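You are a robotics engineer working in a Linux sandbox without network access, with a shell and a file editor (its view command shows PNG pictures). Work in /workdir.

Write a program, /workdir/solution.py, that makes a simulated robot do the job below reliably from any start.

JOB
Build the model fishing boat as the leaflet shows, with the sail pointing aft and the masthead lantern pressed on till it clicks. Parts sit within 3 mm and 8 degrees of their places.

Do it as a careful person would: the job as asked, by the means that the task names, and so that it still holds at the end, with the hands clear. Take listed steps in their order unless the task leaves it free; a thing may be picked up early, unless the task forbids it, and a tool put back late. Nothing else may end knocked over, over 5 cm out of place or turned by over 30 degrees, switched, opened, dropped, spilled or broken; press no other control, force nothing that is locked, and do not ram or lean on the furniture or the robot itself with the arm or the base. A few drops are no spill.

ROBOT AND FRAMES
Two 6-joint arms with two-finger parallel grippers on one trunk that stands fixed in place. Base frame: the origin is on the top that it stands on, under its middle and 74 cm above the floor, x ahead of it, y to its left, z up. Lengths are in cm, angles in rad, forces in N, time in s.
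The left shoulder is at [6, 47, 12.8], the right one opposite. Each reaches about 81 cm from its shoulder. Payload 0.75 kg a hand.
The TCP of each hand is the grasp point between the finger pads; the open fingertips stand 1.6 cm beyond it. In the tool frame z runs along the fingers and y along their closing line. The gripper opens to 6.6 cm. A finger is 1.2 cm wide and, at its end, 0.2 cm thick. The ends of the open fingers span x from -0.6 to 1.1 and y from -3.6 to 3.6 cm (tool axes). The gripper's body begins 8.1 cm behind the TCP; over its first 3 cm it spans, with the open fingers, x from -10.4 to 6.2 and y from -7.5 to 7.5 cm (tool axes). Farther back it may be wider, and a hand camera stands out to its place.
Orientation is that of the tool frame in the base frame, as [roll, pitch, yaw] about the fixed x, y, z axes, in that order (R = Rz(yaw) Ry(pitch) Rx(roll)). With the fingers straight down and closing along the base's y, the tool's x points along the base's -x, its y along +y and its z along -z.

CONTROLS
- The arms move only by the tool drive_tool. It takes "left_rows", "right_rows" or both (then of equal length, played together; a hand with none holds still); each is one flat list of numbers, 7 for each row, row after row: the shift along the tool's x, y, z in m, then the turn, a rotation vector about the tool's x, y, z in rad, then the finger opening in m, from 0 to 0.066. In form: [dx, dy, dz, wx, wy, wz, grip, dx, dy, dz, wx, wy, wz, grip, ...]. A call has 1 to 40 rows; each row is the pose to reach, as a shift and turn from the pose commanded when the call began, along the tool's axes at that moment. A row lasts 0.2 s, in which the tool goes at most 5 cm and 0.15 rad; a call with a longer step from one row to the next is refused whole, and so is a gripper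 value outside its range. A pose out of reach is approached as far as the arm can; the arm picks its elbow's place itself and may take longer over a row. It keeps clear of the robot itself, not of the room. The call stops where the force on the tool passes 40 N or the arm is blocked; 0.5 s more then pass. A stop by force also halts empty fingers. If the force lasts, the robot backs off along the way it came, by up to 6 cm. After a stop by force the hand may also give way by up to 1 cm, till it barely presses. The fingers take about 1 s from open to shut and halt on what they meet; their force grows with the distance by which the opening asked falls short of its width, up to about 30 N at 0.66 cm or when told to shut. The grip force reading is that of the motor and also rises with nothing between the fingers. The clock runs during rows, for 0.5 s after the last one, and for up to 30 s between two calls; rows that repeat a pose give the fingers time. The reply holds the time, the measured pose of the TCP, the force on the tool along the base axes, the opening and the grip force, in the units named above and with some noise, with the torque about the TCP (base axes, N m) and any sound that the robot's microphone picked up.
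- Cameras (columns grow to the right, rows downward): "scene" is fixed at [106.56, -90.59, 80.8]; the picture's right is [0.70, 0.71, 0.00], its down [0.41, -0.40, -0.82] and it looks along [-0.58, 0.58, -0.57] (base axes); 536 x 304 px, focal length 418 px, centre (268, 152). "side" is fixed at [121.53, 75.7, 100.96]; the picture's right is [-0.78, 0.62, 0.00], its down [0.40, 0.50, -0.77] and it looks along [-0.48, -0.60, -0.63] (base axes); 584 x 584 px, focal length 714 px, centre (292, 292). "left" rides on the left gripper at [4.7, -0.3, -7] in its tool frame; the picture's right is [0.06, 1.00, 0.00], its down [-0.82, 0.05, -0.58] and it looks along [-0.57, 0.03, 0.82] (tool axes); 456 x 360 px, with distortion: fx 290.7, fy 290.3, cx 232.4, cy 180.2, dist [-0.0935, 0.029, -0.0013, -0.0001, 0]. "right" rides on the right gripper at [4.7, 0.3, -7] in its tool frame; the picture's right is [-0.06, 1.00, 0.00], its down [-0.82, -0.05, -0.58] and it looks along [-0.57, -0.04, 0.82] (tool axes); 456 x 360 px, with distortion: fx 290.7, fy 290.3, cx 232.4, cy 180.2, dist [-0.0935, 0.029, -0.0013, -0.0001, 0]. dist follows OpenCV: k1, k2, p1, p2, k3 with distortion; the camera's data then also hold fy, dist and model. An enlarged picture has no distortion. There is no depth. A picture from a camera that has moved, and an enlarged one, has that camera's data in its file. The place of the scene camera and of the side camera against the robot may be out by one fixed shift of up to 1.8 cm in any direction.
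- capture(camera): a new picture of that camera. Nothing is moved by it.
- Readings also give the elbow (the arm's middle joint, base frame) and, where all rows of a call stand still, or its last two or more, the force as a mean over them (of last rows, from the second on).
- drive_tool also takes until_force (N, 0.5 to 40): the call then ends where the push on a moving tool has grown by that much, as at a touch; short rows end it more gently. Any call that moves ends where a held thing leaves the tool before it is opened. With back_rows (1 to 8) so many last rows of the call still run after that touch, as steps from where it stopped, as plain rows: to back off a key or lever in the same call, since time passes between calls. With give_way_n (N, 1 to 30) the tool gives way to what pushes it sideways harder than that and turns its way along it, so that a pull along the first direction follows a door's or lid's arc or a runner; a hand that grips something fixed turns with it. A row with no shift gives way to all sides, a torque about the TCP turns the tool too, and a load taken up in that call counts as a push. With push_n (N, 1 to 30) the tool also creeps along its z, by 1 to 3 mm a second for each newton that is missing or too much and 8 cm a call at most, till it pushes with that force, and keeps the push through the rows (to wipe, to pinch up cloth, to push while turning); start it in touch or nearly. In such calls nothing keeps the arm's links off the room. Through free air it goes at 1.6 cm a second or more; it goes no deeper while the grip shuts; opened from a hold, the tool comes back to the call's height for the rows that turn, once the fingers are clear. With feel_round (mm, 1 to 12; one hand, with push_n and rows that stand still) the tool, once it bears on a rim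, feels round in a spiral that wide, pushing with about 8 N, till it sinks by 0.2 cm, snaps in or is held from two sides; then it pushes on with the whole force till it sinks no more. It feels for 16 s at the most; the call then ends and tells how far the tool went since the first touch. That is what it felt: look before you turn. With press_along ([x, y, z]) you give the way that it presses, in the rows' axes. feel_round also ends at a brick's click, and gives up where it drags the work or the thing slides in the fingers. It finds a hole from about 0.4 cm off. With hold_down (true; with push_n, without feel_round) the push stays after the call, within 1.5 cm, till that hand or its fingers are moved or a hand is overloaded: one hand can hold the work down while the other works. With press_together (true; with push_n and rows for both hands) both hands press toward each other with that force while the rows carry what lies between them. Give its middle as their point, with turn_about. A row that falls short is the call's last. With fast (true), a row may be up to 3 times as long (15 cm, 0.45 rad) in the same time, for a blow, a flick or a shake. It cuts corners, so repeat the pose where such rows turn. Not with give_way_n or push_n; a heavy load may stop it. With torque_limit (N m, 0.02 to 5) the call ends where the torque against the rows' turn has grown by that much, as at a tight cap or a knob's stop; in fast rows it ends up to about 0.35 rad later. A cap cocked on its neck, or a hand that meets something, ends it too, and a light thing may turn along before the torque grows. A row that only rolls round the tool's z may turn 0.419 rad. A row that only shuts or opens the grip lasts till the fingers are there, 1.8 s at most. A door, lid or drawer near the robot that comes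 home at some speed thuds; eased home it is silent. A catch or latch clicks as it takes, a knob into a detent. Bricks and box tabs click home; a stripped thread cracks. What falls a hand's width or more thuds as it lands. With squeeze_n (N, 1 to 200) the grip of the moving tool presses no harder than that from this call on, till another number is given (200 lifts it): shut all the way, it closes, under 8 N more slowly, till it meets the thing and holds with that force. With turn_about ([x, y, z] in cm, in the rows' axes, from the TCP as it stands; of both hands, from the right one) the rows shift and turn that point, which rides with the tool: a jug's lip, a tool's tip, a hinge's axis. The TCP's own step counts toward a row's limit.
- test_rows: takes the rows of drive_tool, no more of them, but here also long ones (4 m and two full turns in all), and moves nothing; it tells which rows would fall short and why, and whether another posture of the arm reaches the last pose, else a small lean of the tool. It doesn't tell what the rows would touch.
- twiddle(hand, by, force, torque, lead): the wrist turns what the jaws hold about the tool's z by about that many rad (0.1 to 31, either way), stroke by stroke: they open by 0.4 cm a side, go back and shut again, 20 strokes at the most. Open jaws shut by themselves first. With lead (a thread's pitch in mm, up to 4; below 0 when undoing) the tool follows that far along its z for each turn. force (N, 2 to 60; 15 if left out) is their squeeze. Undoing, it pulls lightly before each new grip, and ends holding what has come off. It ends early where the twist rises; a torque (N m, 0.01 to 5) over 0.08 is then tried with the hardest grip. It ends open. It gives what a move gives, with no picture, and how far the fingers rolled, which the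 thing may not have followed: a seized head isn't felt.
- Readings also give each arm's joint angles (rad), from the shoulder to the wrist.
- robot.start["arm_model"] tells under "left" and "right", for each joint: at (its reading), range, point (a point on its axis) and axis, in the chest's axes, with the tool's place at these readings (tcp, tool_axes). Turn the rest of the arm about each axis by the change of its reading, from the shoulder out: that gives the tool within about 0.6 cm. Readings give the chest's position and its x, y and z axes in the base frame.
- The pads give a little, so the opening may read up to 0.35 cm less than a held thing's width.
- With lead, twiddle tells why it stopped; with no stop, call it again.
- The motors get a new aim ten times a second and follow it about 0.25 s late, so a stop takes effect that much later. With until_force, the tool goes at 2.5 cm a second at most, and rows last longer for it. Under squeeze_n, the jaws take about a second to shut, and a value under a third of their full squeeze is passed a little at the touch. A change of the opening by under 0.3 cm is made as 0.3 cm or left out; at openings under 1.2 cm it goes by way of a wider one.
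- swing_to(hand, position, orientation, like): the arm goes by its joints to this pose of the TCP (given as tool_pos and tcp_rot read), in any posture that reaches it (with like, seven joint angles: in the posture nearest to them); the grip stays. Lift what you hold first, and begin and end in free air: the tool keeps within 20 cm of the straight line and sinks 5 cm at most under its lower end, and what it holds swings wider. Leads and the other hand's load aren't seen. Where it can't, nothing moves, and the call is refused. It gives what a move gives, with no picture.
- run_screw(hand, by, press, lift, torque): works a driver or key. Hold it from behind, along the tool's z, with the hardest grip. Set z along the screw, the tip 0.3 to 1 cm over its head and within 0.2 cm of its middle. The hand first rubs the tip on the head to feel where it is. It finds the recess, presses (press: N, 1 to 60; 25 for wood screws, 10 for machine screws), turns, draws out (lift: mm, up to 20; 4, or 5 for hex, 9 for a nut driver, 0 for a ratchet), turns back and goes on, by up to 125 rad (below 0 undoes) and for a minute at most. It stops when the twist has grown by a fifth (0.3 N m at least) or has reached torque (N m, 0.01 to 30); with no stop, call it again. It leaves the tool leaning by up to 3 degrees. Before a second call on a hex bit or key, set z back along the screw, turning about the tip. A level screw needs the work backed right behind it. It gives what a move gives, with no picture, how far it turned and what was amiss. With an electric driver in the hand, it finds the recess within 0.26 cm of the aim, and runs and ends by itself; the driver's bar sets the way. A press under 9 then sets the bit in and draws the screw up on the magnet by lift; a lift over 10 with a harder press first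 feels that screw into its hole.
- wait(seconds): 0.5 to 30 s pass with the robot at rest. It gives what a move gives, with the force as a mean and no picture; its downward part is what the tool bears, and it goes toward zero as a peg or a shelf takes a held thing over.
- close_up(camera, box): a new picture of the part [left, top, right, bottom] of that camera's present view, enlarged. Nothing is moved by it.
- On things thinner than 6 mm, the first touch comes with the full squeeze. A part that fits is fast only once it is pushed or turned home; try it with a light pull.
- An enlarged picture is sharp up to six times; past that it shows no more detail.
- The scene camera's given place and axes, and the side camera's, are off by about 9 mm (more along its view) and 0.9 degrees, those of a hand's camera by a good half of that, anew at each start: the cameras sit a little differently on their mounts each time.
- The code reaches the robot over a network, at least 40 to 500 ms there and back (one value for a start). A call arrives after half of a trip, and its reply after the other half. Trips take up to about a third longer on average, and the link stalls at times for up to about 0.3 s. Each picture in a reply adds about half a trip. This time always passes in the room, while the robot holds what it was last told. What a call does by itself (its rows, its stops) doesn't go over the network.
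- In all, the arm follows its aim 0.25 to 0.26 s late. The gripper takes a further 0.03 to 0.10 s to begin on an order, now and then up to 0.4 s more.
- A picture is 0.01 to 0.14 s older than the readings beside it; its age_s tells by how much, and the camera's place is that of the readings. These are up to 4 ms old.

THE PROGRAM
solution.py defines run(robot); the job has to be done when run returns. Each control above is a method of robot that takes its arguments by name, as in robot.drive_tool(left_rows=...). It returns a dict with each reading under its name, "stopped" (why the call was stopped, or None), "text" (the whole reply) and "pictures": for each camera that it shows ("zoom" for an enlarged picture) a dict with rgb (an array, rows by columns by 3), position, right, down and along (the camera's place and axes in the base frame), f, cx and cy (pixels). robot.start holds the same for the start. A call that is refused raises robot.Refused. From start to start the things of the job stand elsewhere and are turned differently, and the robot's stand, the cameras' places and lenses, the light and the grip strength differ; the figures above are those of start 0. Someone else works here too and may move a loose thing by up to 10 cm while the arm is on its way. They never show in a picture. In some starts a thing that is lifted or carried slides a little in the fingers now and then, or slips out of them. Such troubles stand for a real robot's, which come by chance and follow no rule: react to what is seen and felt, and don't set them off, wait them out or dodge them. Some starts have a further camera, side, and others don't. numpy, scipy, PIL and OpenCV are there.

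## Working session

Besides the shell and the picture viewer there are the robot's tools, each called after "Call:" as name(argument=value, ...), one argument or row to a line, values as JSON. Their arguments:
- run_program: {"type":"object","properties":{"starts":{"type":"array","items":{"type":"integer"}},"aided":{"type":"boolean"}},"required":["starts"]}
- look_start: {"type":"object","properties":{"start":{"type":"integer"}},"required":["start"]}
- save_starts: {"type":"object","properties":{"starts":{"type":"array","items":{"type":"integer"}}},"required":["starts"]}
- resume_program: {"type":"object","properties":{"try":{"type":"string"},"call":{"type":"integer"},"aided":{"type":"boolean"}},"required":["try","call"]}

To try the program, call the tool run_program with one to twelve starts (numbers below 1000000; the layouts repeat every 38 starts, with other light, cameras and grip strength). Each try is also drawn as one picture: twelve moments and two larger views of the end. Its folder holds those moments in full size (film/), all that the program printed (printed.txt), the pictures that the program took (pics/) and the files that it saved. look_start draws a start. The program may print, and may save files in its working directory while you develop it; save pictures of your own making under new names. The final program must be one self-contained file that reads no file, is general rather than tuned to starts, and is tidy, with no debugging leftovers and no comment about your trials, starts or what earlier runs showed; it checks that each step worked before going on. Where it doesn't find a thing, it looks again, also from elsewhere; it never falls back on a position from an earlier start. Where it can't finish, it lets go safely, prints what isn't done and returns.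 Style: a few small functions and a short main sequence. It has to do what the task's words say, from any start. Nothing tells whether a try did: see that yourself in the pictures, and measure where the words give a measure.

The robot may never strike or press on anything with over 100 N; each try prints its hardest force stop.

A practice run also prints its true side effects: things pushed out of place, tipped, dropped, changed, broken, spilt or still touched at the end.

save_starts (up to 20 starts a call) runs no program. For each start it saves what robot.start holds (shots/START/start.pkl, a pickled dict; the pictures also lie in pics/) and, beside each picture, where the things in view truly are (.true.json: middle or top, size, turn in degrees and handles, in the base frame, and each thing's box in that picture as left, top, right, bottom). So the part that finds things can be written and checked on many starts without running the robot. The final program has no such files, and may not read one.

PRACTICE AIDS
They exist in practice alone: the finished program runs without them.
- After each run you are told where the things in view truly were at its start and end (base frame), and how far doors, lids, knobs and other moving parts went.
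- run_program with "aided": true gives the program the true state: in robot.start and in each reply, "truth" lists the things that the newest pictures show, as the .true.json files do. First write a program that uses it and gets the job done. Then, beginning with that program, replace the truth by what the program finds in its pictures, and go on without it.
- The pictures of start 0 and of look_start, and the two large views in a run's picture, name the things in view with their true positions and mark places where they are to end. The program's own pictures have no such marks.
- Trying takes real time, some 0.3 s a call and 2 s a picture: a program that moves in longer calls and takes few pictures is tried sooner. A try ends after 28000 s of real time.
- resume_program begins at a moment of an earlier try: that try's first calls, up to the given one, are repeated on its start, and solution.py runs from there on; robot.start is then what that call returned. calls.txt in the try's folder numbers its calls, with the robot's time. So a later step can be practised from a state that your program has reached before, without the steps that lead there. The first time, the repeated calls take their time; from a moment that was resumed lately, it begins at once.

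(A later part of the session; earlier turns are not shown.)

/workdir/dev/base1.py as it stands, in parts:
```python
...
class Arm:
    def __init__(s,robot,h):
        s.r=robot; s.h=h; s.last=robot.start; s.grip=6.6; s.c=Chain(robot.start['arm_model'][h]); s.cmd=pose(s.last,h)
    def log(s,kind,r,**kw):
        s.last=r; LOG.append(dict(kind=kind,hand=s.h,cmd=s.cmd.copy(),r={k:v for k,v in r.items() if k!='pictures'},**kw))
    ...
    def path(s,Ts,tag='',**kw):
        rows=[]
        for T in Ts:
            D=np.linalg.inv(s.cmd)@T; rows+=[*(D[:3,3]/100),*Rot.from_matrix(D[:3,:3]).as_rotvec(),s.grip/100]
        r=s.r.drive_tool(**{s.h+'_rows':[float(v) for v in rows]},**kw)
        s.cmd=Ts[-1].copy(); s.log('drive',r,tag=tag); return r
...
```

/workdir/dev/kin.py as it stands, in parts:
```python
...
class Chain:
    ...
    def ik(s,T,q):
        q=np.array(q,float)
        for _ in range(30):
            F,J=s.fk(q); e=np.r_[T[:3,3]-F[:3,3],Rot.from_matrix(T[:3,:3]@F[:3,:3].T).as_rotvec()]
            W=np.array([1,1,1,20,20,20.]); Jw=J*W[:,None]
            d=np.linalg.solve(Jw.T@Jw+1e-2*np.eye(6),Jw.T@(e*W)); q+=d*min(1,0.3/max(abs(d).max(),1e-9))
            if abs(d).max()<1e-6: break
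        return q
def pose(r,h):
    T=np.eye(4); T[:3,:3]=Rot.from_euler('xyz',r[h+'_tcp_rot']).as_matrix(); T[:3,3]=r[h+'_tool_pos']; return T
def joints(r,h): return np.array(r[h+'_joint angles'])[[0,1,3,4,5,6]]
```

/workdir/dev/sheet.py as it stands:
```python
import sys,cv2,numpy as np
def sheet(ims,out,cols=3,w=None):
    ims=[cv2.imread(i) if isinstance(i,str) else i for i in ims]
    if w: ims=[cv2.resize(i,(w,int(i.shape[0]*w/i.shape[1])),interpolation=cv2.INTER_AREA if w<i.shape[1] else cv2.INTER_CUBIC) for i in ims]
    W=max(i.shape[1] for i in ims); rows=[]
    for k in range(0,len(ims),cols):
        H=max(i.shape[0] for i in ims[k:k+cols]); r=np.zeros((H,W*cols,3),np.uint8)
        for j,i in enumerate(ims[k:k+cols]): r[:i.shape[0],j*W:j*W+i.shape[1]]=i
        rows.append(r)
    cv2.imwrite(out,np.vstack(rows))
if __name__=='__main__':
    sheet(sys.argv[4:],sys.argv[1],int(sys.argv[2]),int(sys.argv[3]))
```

Call:
run_program(
  starts=[0,7,13],
  aided=true,
)

```text
start 0: the program ran to its end; ended at 65 s after 90 calls; force stops 0; side effects: none; picture: runs/006_start0/film.png
truly, at the start (base frame, cm): model boat hull middle [49.0, -5.0, 6.2], turned 90.0 degrees; cabin block middle [47.8, -39.9, 1.7], turned 93.0 degrees; wheelhouse block middle [47.3, -30.9, 1.9], turned 93.0 degrees; wheelhouse roof middle [56.3, -39.5, 1.7], turned 93.0 degrees; boat funnel middle [55.3, -30.5, 3.1], turned 93.0 degrees; red side lantern middle [64.4, -41.1, 1.4], turned 93.0 degrees; green side lantern middle [64.1, -35.6, 1.4], turned 93.0 degrees; model lifebuoy middle [63.8, -29.6, 1.0], turned 93.0 degrees; foremast middle [43.4, 24.2, 6.5], turned 91.0 degrees; mizzen sail middle [43.2, 32.7, 6.0], turned 91.0 degrees; hatch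 cover middle [51.8, 24.9, 1.4], turned 91.0 degrees; model capstan middle [51.6, 34.4, 1.8], turned 91.0 degrees; lookout barrel middle [60.3, 25.1, 1.2], turned 91.0 degrees; masthead lantern middle [60.1, 34.6, 1.6], turned 91.0 degrees; boat leaflet middle [19.3, -1.6, 13.3], turned 91.0 degrees; teal parts tray middle [51.7, 29.4, 1.2], turned 91.0 degrees
truly, at the end (base frame, cm): model boat hull middle [49.0, -5.0, 6.2], turned 90.0 degrees; cabin block middle [47.8, -39.9, 1.7], turned 93.0 degrees; wheelhouse block middle [47.3, -30.9, 1.9], turned 93.0 degrees; wheelhouse roof middle [56.3, -39.5, 1.7], turned 93.0 degrees; boat funnel middle [55.3, -30.5, 3.1], turned 93.0 degrees; red side lantern middle [64.4, -41.1, 1.4], turned 93.0 degrees; green side lantern middle [64.1, -35.6, 1.4], turned 93.0 degrees; model lifebuoy middle [63.8, -29.6, 1.0], turned 93.0 degrees; foremast middle [43.4, 24.2, 6.5], turned 91.0 degrees; mizzen sail middle [43.2, 32.7, 6.0], turned 91.0 degrees; hatch cover middle [51.8, 24.9, 1.4], turned 91.0 degrees; model capstan middle [51.6, 34.4, 1.8], turned 91.0 degrees; lookout barrel middle [60.3, 25.1, 1.2], turned 91.0 degrees; masthead lantern middle [60.1, 34.6, 1.6], turned 91.0 degrees; teal parts tray middle [51.7, 29.4, 1.2], turned 91.0 degrees; teal parts tray middle [55.6, -35.5, 0.6], turned 93.0 degrees
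 right [ 44.01 -44.1   12.  ] err [-0.23 -0.07 -0.15] [-0.17  0.39 -0.15] None [2.3, -1.1, 4.5] 6.6 0.0 12.8
 right [ 48.14 -31.7   20.  ] err [-0.18 -0.05 -0.6 ] [-0.38  0.62  0.1 ] None [-11.8, -5.6, -5.0] 6.6 0.1 19.0
 left [47.92 43.89 12.  ] err [-0.18  0.15 -0.18] [0.22 0.36 0.17] None [0.9, 1.1, 4.5] 6.6 0.0 25.8
 left [45.44 35.76 20.  ] err [-0.28 -0.   -0.57] [-0.06  0.96 -0.29] None [-10.4, 3.5, -3.1] 6.6 0.1 31.1
 right [ 38. -18.  18.] err [-0.04 -0.15 -0.41] [-0.44  0.56 -0.35] None [1.6, 0.6, 3.5] 6.6 0.0 37.6
 right [ 49. -22.  22.] err [ 0.   -0.02 -1.18] [-0.7   1.36 -0.12] None [11.4, 6.9, 4.5] 6.6 0.1 42.0
 right [35. -8. 24.] err [-0.27 -0.05 -0.64] [-0.85  0.66  0.12] None [-8.6, -12.3, -7.2] 6.6 0.1 47.5
 left [40. 14. 16.] err [ 0.04  0.19 -0.38] [ 0.44  0.46 -0.3 ] None [-0.5, -0.2, 4.1] 6.6 0.1 56.4
 left [47. 16. 24.] err [ 0.03  0.01 -0.69] [0.51 0.94 0.04] None [-15.9, 11.0, -8.4] 6.6 0.0 60.6
1798956611.350117 75.5285496711731

start 7: the program ran to its end; ended at 72 s after 71 calls; force stops 0; side effects: none; picture: runs/006_start7/film.png
truly, at the start (base frame, cm): model boat hull middle [49.0, -5.0, 6.2], turned 90.0 degrees; cabin block middle [44.5, -40.6, 1.7], turned 88.0 degrees; wheelhouse block middle [44.8, -31.6, 1.9], turned 88.0 degrees; wheelhouse roof middle [53.0, -40.9, 1.7], turned 88.0 degrees; boat funnel middle [52.8, -31.9, 3.1], turned 88.0 degrees; red side lantern middle [60.9, -43.1, 1.4], turned 88.0 degrees; green side lantern middle [61.1, -37.6, 1.4], turned 88.0 degrees; model lifebuoy middle [61.3, -31.6, 1.0], turned 88.0 degrees; foremast middle [44.8, 23.4, 6.5], turned 95.0 degrees; mizzen sail middle [44.1, 31.9, 6.0], turned 95.0 degrees; hatch cover middle [53.2, 24.5, 1.4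], turned 95.0 degrees; model capstan middle [52.4, 34.0, 1.8], turned 95.0 degrees; lookout barrel middle [61.7, 25.2, 1.2], turned 95.0 degrees; masthead lantern middle [60.9, 34.7, 1.6], turned 95.0 degrees; boat leaflet middle [20.3, -8.5, 13.3], turned 79.0 degrees; teal parts tray middle [52.8, 29.0, 1.2], turned 95.0 degrees
truly, at the end (base frame, cm): model boat hull middle [49.0, -5.0, 6.2], turned 90.0 degrees; cabin block middle [44.5, -40.6, 1.7], turned 88.0 degrees; wheelhouse block middle [44.8, -31.6, 1.9], turned 88.0 degrees; wheelhouse roof middle [53.0, -40.9, 1.7], turned 88.0 degrees; boat funnel middle [52.8, -31.9, 3.1], turned 88.0 degrees; red side lantern middle [60.9, -43.1, 1.4], turned 88.0 degrees; green side lantern middle [61.1, -37.6, 1.4], turned 88.0 degrees; model lifebuoy middle [61.3, -31.6, 1.0], turned 88.0 degrees; foremast middle [44.8, 23.4, 6.5], turned 95.0 degrees; mizzen sail middle [44.1, 31.9, 6.0], turned 95.0 degrees; hatch cover middle [53.2, 24.5, 1.4], turned 95.0 degrees; model capstan middle [52.4, 34.0, 1.8], turned 95.0 degrees; lookout barrel middle [61.7, 25.2, 1.2], turned 95.0 degrees; masthead lantern middle [60.9, 34.7, 1.6], turned 95.0 degrees; teal parts tray middle [52.6, -36.9, 0.6], turned 88.0 degrees; boat leaflet middle [20.3, -8.5, 13.3], turned 79.0 degrees
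time_s: 1.8
left_tool_pos: [33.74, 10.06, 23.97]
left_tcp_rot: [3.128, -0.011, 3.136]
left_contact_force: [-3.2, 2.5, -1.7]
left_moment: [0.03, -0.12, 0.01]
left_gripper_width: 6.59
left_grasp_force: 0.0
left_joint angles: [0.927, 0.398, 0.0, 0.977, 0.0, 1.784, 0.92]
left_elbow: [16.3, 33.3, 38.11]
right_tool_pos: [59.54, -44.9, 17.05]
right_tcp_rot: [-3.138, 0.407, -3.135]
right_contact_force: [-12.8, -1.2, -2.9]
right_moment: [0.07, 0.29, 0.04]
right_gripper_width: 6.59
right_grasp_force: 0.1
right_joint angles: [0.045, 0.351, 0.0, 1.337, -0.023, 1.047, 0.047]
right_elbow: [21.89, -46.31, 38.88]
chest position: [-0.0, -0.01, 12.81]
chest axes: [[1.0, 0.0001, 0.0], [-0.0001, 1.0, 0.0], [0.0, 0.0, 1.0]]
 right [ 60. -45.  18.] err [-0.46  0.1  -0.95] [-0.19  1.68  0.29] None [-12.8, -1.2, -2.9] 6.59 0.1 1.8
1798956611.346595 56.928452491760254

start 13: the program ran to its end; ended at 28 s after 20 calls; force stops 0; side effects: none; picture: runs/006_start13/film.png
truly, at the start (base frame, cm): model boat hull middle [49.0, -5.0, 6.2], turned 90.0 degrees; cabin block middle [45.5, -37.6, 1.7], turned 88.0 degrees; wheelhouse block middle [45.8, -28.6, 1.9], turned 88.0 degrees; wheelhouse roof middle [54.0, -37.9, 1.7], turned 88.0 degrees; boat funnel middle [53.8, -28.9, 3.1], turned 88.0 degrees; red side lantern middle [61.9, -40.2, 1.4], turned 88.0 degrees; green side lantern middle [62.1, -34.7, 1.4], turned 88.0 degrees; model lifebuoy middle [62.3, -28.7, 1.0], turned 88.0 degrees; foremast middle [43.5, 21.0, 6.5], turned 90.0 degrees; mizzen sail middle [43.5, 29.5, 6.0], turned 90.0 degrees; hatch cover middle [52.0, 21.5, 1.4], turned 90.0 degrees; model capstan middle [52.0, 31.0, 1.8], turned 90.0 degrees; lookout barrel middle [60.5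, 21.5, 1.2], turned 90.0 degrees; masthead lantern middle [60.5, 31.0, 1.6], turned 90.0 degrees; boat leaflet middle [18.4, -7.8, 13.3], turned 89.0 degrees; teal parts tray middle [52.0, 26.0, 1.2], turned 90.0 degrees
truly, at the end (base frame, cm): model boat hull middle [50.4, -4.5, 6.2], turned 94.0 degrees; cabin block middle [45.5, -37.6, 1.7], turned 88.0 degrees; wheelhouse block middle [45.8, -28.6, 1.9], turned 88.0 degrees; wheelhouse roof middle [54.0, -37.9, 1.7], turned 88.0 degrees; boat funnel middle [53.8, -28.9, 3.1], turned 88.0 degrees; red side lantern middle [61.9, -40.2, 1.4], turned 88.0 degrees; green side lantern middle [62.1, -34.7, 1.4], turned 88.0 degrees; model lifebuoy middle [62.3, -28.7, 1.0], turned 88.0 degrees; foremast middle [43.5, 21.0, 6.5], turned 90.0 degrees; mizzen sail middle [43.5, 29.5, 6.0], turned 90.0 degrees; hatch cover middle [52.0, 21.5, 1.4], turned 90.0 degrees; model capstan middle [52.0, 31.0, 1.8], turned 90.0 degrees; lookout barrel middle [60.5, 21.5, 1.2], turned 90.0 degrees; masthead lantern middle [60.5, 31.0, 1.6], turned 90.0 degrees; boat leaflet middle [18.4, -7.8, 13.3], turned 89.0 degrees; teal parts tray middle [53.6, -33.9, 0.6], turned 88.0 degrees
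 right [ 39.5 -12.   20. ] err [-0.29 -0.23 -0.82] [-0.96  1.26 -0.03] None [-7.7, -7.4, -2.5] 0.0 18.4 5.3
 right [ 39.5 -12.    6.2] err [-0.12 -0.05 -0.24] [-0.33  0.64  0.01] None [1.3, 1.7, 4.2] 0.0 18.8 8.1
 right [ 40.1 -12.    6.2] err [-0.42 -0.22 -0.68] [-0.76  0.92 -0.03] None [-9.8, -8.8, -0.3] 0.0 18.4 10.1
 right [ 40.7 -12.    6.2] err [-0.41 -0.27 -0.72] [-0.86  0.86  0.06] None [-10.5, -9.8, -0.6] 0.0 18.5 11.7
[{'name': 'model boat hull', 'centre': [49.0, -5.0, 6.2], 'size': [31.0, 11.0, 12.3], 'yaw': 90.0, 'tilt': 0, 'foot_top_z': [0.0, 12.3]}]
 right [ 41.3 -12.    6.2] err [-0.4  -0.22 -0.8 ] [-0.86  0.86  0.06] None [-10.0, -9.5, -1.1] 0.0 18.2 13.5
 right [ 41.9 -12.    6.2] err [-0.45 -0.23 -0.73] [-0.81  0.76  0.06] None [-10.8, -9.2, -0.4] 0.0 19.0 15.1
[{'name': 'model boat hull', 'centre': [49.0, -5.0, 6.2], 'size': [31.0, 11.0, 12.3], 'yaw': 90.0, 'tilt': 0, 'foot_top_z': [0.0, 12.3]}]
 right [ 42.5 -12.    6.2] err [-0.42 -0.26 -0.82] [-0.86  0.86  0.06] None [-9.0, -9.6, -1.6] 0.0 17.9 17.1
 right [ 43.1 -12.    6.2] err [-0.72 -0.16 -0.74] [-0.89  1.24  0.03] None [-14.0, -12.4, 1.1] 0.0 19.2 18.6
[{'name': 'model boat hull', 'centre': [49.0, -5.0, 6.2], 'size': [31.0, 11.0, 12.3], 'yaw': 90.0, 'tilt': 0, 'foot_top_z': [0.0, 12.3]}]
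 right [ 43.7 -12.    6.2] err [-0.94  0.11 -0.63] [-0.78  1.17  0.27] None [-14.7, -11.9, 1.8] 0.0 18.5 20.4
 right [ 44.3 -12.    6.2] err [-1.05  0.29 -0.53] [-0.73  1.07  0.5 ] None [-15.2, -11.0, 4.0] 0.0 18.7 21.8
[{'name': 'model boat hull', 'centre': [49.7, -4.7, 6.2], 'size': [31.0, 11.0, 12.3], 'yaw': 92.0, 'tilt': 0, 'foot_top_z': [0.0, 12.3]}]
 right [ 44.9 -12.    6.2] err [-1.13  0.39 -0.52] [-0.63  1.13  0.58] None [-14.9, -10.3, 3.5] 0.0 18.4 23.5
 right [ 45.5 -12.    6.2] err [-1.2   0.47 -0.52] [-0.55  1.11  0.7 ] None [-15.1, -10.6, 4.6] 0.0 18.6 25.1
[{'name': 'model boat hull', 'centre': [50.4, -4.5, 6.2], 'size': [31.0, 11.0, 12.3], 'yaw': 94.0, 'tilt': 0, 'foot_top_z': [0.0, 12.3]}]
1798956611.317696 29.61210584640503
```

```bash
cd /workdir; python - <<'E'
import sys; sys.path.insert(0,'dev')
from kin import *
from sheet import sheet
import pickle,cv2
np.set_printoptions(precision=1,suppress=True,linewidth=200)
st=pickle.load(open('shots/7/start.pkl','rb')); L=pickle.load(open('runs/006_start7/log.pkl','rb'))
c=Chain(st['arm_model']['right'])
for e in L:
    r=e['r']; q=c.ik(pose(r,'right'),joints(r,'right')); qc=c.ik(e['cmd'],q)
    print(e.get('tag'),(qc-q)*1000,(pose(r,'right')-e['cmd'])[:3,3]*10)
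L=pickle.load(open('runs/006_start0/log.pkl','rb'))
P=[e for e in L if e['kind']=='pic']
print([(i,e['cam'][0],e['tag'][-8:]) for i,e in enumerate(P)])
def lab(i):
    im=P[i]['p']['rgb'][:,:,::-1].copy(); cv2.putText(im,str(i),(5,20),0,.7,(255,255,255),2); return im
sheet([lab(i) for i,e in enumerate(P) if 18<=i<34],'tmp/a.png',4)
sheet([lab(i) for i,e in enumerate(P) if 34<=i<48],'tmp/b.png',4)
sheet([lab(i) for i,e in enumerate(P) if 48<=i],'tmp/c.png',4)
E
```

```text
None [ -2.5  -5.6 -15.2   0.8  -8.5   2.9] [-4.6  1.  -9.5]
big1 [ -0.4  -4.3 -20.3   7.5   6.   -0.5] [-2.8 -1.3 -9.6]
big1 [ -0.1 -32.4  -0.   -2.1  -5.9  -2.9] [  0.3   0.4 -18. ]
big1 [  1.4 -34.7   0.6  -5.6  -5.4  -2.3] [  0.5   0.2 -18.9]
big1 [ -0.3  -7.3 -18.1   6.1   3.9   2.2] [ -2.8  -1.  -10.5]
big3 [  0.3  -4.1 -19.6   6.1   3.7  -2.3] [-3.  -1.5 -9.4]
wait [  0.1  -4.1 -19.3   6.2   3.4  -2.5] [-3.  -1.4 -9.3]
big3 [ -0.9 -33.5  -0.4  -6.3  -4.2  -1.6] [  0.5   1.6 -18.6]
wait [ -0.9 -33.1  -1.2  -6.3  -3.7  -1.6] [  0.4   1.6 -18.7]
big3 [ -4.  -33.9   0.8  -0.1  -5.6  -7.1] [  0.5   2.1 -18.2]
wait [ -4.  -33.6  -0.   -0.1  -5.1  -7.1] [  0.4   2.1 -18.3]
big3 [  0.9  -2.6 -23.1   6.2   8.1   2.3] [-3.3 -1.7 -9.5]
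wait [  1.9  -4.5 -21.8   3.5   8.9   4.5] [ -2.8  -1.7 -10. ]
big8 [  0.5  -4.6 -18.5   6.3   3.3  -5. ] [-2.8 -1.6 -9.3]
big8 [ -4.2 -35.3   0.9   0.6  -6.1 -10. ] [  0.5   2.2 -19.2]
big8 [ -2.4 -32.6  -1.6  -6.   -2.2   0.2] [  0.5   2.2 -18.2]
big8 [  2.7  -3.4 -19.7   3.6   2.6   6.2] [-3.5 -2.2 -9.1]
small [  3.   -8.9 -10.    3.3  -6.    0.6] [-2.7 -2.3 -9.1]
small [  2.8  -6.4 -14.5  -1.2  -2.1   1.2] [-3.1 -1.5 -9.2]
small [  1.9  -5.5 -17.2   2.9   1.2   1.5] [-3.1 -1.7 -9.4]
small [  3.7  -7.3 -15.3   0.3  -2.1   3.8] [-3.2 -2.2 -9.9]
small [  2.7  -8.4 -13.3   4.5  -1.6   4. ] [-2.6 -2.4 -9.7]
small [  3.5  -6.  -17.    0.8   1.8   5. ] [-2.9 -2.2 -9.6]
small [  2.4  -7.5 -14.1  -4.6  -1.1   3.7] [-2.8 -0.7 -9.5]
small [  0.6  -9.2 -11.1   1.1  -4.4  -0.3] [-2.7 -0.6 -9.5]
small [ -1.6 -10.7  -8.    0.6  -7.6  -5.2] [-2.6  0.6 -9.4]
small [ -2.9 -12.2  -4.5   0.    0.7  -5.4] [-0.3  1.5 -8.3]
small [ -3.5 -13.1  -8.   -1.5   0.5  -1.1] [ -1.1   2.1 -10.1]
small [ -3.3 -16.3  -4.1  -2.2  -3.8  -0.8] [ -0.9   2.1 -10.7]
small [ -0.4 -17.4  -1.1  -6.8  -7.2   2.9] [ -0.8   1.3 -10.4]
small [ -2.6 -18.9   2.2  -0.5 -10.9  -2.8] [ -0.7   1.4 -10.3]
small [ -3.7 -19.6  -2.   -0.5  -2.5  -3.4] [ -0.    2.1 -11.6]
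small [ -2.1 -22.2   0.1  -5.   -5.5  -2.8] [ -0.    2.  -12.4]
small [ -2.  -22.9  -3.2  -4.2  -2.1  -3.8] [ -0.1   1.8 -13.7]
small [ -2.6 -23.4  -5.4  -5.   -0.8  -5.3] [ -0.4   2.2 -14.8]
small [ -2.  -25.7  -1.3  -3.4  -5.2  -6.1] [ -0.1   1.6 -14.8]
small [ -0.2 -27.6   1.7  -4.9  -8.4   3.2] [  0.    0.9 -15. ]
small [ -0.8 -29.    3.9  -8.2 -11.6   3.1] [ -0.    1.7 -15.2]
small [ -2.5 -30.7  -6.4  -2.4   0.9  -0.8] [  0.    1.7 -18.9]
small [ -1.5 -31.5  -4.9  -3.2  -1.3  -4.5] [ -0.    1.3 -19. ]
small [ -2.8 -29.7  -5.1   1.5  -2.3  -6.1] [ -0.3   1.2 -18.1]
small [ -4.3 -30.9  -4.2   1.5  -1.6 -11.8] [  0.1   2.  -18.4]
small [ -0.1 -32.1  -1.9  -6.   -5.3   2.9] [ -0.1   1.  -18.5]
small [ -1.8 -30.7  -5.2  -0.5  -0.7  -0.7] [  0.    1.  -18.5]
small [ -3.3 -32.2  -2.2  -3.5  -3.7  -3.7] [  0.2   2.3 -18.5]
small [ -3.2 -31.1  -3.7  -0.5  -1.3  -3.4] [  0.2   1.8 -18.2]
small [ -1.9 -31.3  -1.9  -4.9  -4.1  -3.1] [  0.1   1.8 -18. ]
small [ -0.4 -29.8  -4.9  -1.9  -1.1  -0.1] [ -0.1   0.5 -18. ]
small [  0.6 -29.4  -7.1  -2.7   1.8   0.9] [ -0.    0.1 -18.4]
small [  2.1 -27.9 -10.1   0.3   4.8   3.9] [ -0.2  -1.2 -18.4]
small [  2.8 -26.3 -12.1  -0.8   4.5   5.9] [ -0.8  -1.4 -18.4]
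small [  3.3 -24.4 -16.7   1.3   8.5   6.5] [ -1.1  -2.  -18.8]
small [  2.4 -23.9 -18.    2.9   7.1  -2.6] [ -1.7  -1.8 -19.1]
small [  3.2 -22.  -21.3   2.4   7.9   0. ] [ -2.3  -2.2 -19.3]
small [  2.6 -20.4 -19.5   4.    2.7  -0.5] [ -2.9  -2.2 -18.1]
small [  2.2 -19.  -21.7   6.4   4.8  -0.7] [ -3.   -2.4 -18. ]
small [  1.  -17.3 -20.    8.    3.9  -1.1] [ -2.9  -2.  -16.6]
small [  3.2 -16.3 -19.3  -2.6   3.7   3.5] [ -2.8  -1.4 -15.8]
small [  3.  -14.5 -22.7   1.2   6.7   4.5] [ -3.1  -1.9 -15.9]
small [  3.1 -12.6 -14.7   3.3   0.3   5.2] [ -2.5  -2.3 -12.3]
small [  3.7 -10.8 -14.8  -1.6  -0.9   7. ] [ -2.8  -1.8 -11.5]
small [  4.1  -9.6 -16.3   1.9   0.9   8.8] [ -2.8  -2.6 -11.3]
small [  3.1  -8.5 -13.9   3.5  -0.3  -0.7] [-2.6 -2.4 -9.9]
small [  0.9  -7.2 -16.5   8.    2.4  -3.6] [-2.7 -2.  -9.9]
small [  2.7  -5.  -20.6   1.8   6.1   1.7] [ -3.   -1.9 -10. ]
small [  4.   -7.1 -15.3   1.   -0.4   4.4] [-2.9 -2.4 -9.7]
small [  0.6  -6.5 -15.5   5.7   0.7   0.3] [-2.8 -1.5 -9.4]
small [  2.5  -5.  -18.7  -0.4   4.2   5.5] [-2.9 -1.4 -9.4]
small [  2.7  -6.6 -17.6   1.2   1.4   4.3] [ -3.1  -1.8 -10.1]
small [  3.6  -6.9 -15.6   2.   -0.6   7.9] [-3.  -2.5 -9.7]
small [  2.2  -4.7 -19.7   3.7   3.1  -2.2] [-3.3 -2.  -9.8]
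[(0, 's', 'all'), (1, 's', 'oat hull'), (2, 's', 'all'), (3, 's', 'oat hull'), (4, 's', 'all'), (5, 's', 'in block'), (6, 's', 'se block'), (7, 's', 'use roof'), (8, 's', 't funnel'), (9, 's', ' lantern'), (10, 's', ' lantern'), (11, 's', 'lifebuoy'), (12, 's', 'foremast'), (13, 's', 'zen sail'), (14, 's', 'ch cover'), (15, 's', ' capstan'), (16, 's', 't barrel'), (17, 's', ' lantern'), (18, 'r', 'tray'), (19, 'r', 'in block'), (20, 'r', 'se block'), (21, 'r', 'use roof'), (22, 'r', 't funnel'), (23, 'r', ' lantern'), (24, 'r', ' lantern'), (25, 'r', 'lifebuoy'), (26, 'r', 'tray'), (27, 'r', 'in block'), (28, 'r', 'se block'), (29, 'r', 'use roof'), (30, 'r', 't funnel'), (31, 'r', ' lantern'), (32, 'r', ' lantern'), (33, 'r', 'lifebuoy'), (34, 'l', 'tray'), (35, 'l', 'foremast'), (36, 'l', 'zen sail'), (37, 'l', 'ch cover'), (38, 'l', ' capstan'), (39, 'l', 't barrel'), (40, 'l', ' lantern'), (41, 'l', 'tray'), (42, 'l', 'foremast'), (43, 'l', 'zen sail'), (44, 'l', 'ch cover'), (45, 'l', ' capstan'), (46, 'l', 't barrel'), (47, 'l', ' lantern'), (48, 'r', 'oat hull'), (49, 'r', 'oat hull'), (50, 'r', 'oat hull'), (51, 'r', 'oat hull'), (52, 'r', 'oat hull'), (53, 'r', 'oat hull'), (54, 'r', 'oat hull'), (55, 'r', 'oat hull'), (56, 'r', 'oat hull'), (57, 'r', 'oat hull'), (58, 'r', 'oat hull'), (59, 'r', 'oat hull'), (60, 'l', 'oat hull'), (61, 'l', 'oat hull'), (62, 'l', 'oat hull'), (63, 'l', 'oat hull'), (64, 'l', 'oat hull'), (65, 'l', 'oat hull'), (66, 'l', 'oat hull'), (67, 'l', 'oat hull')]
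```

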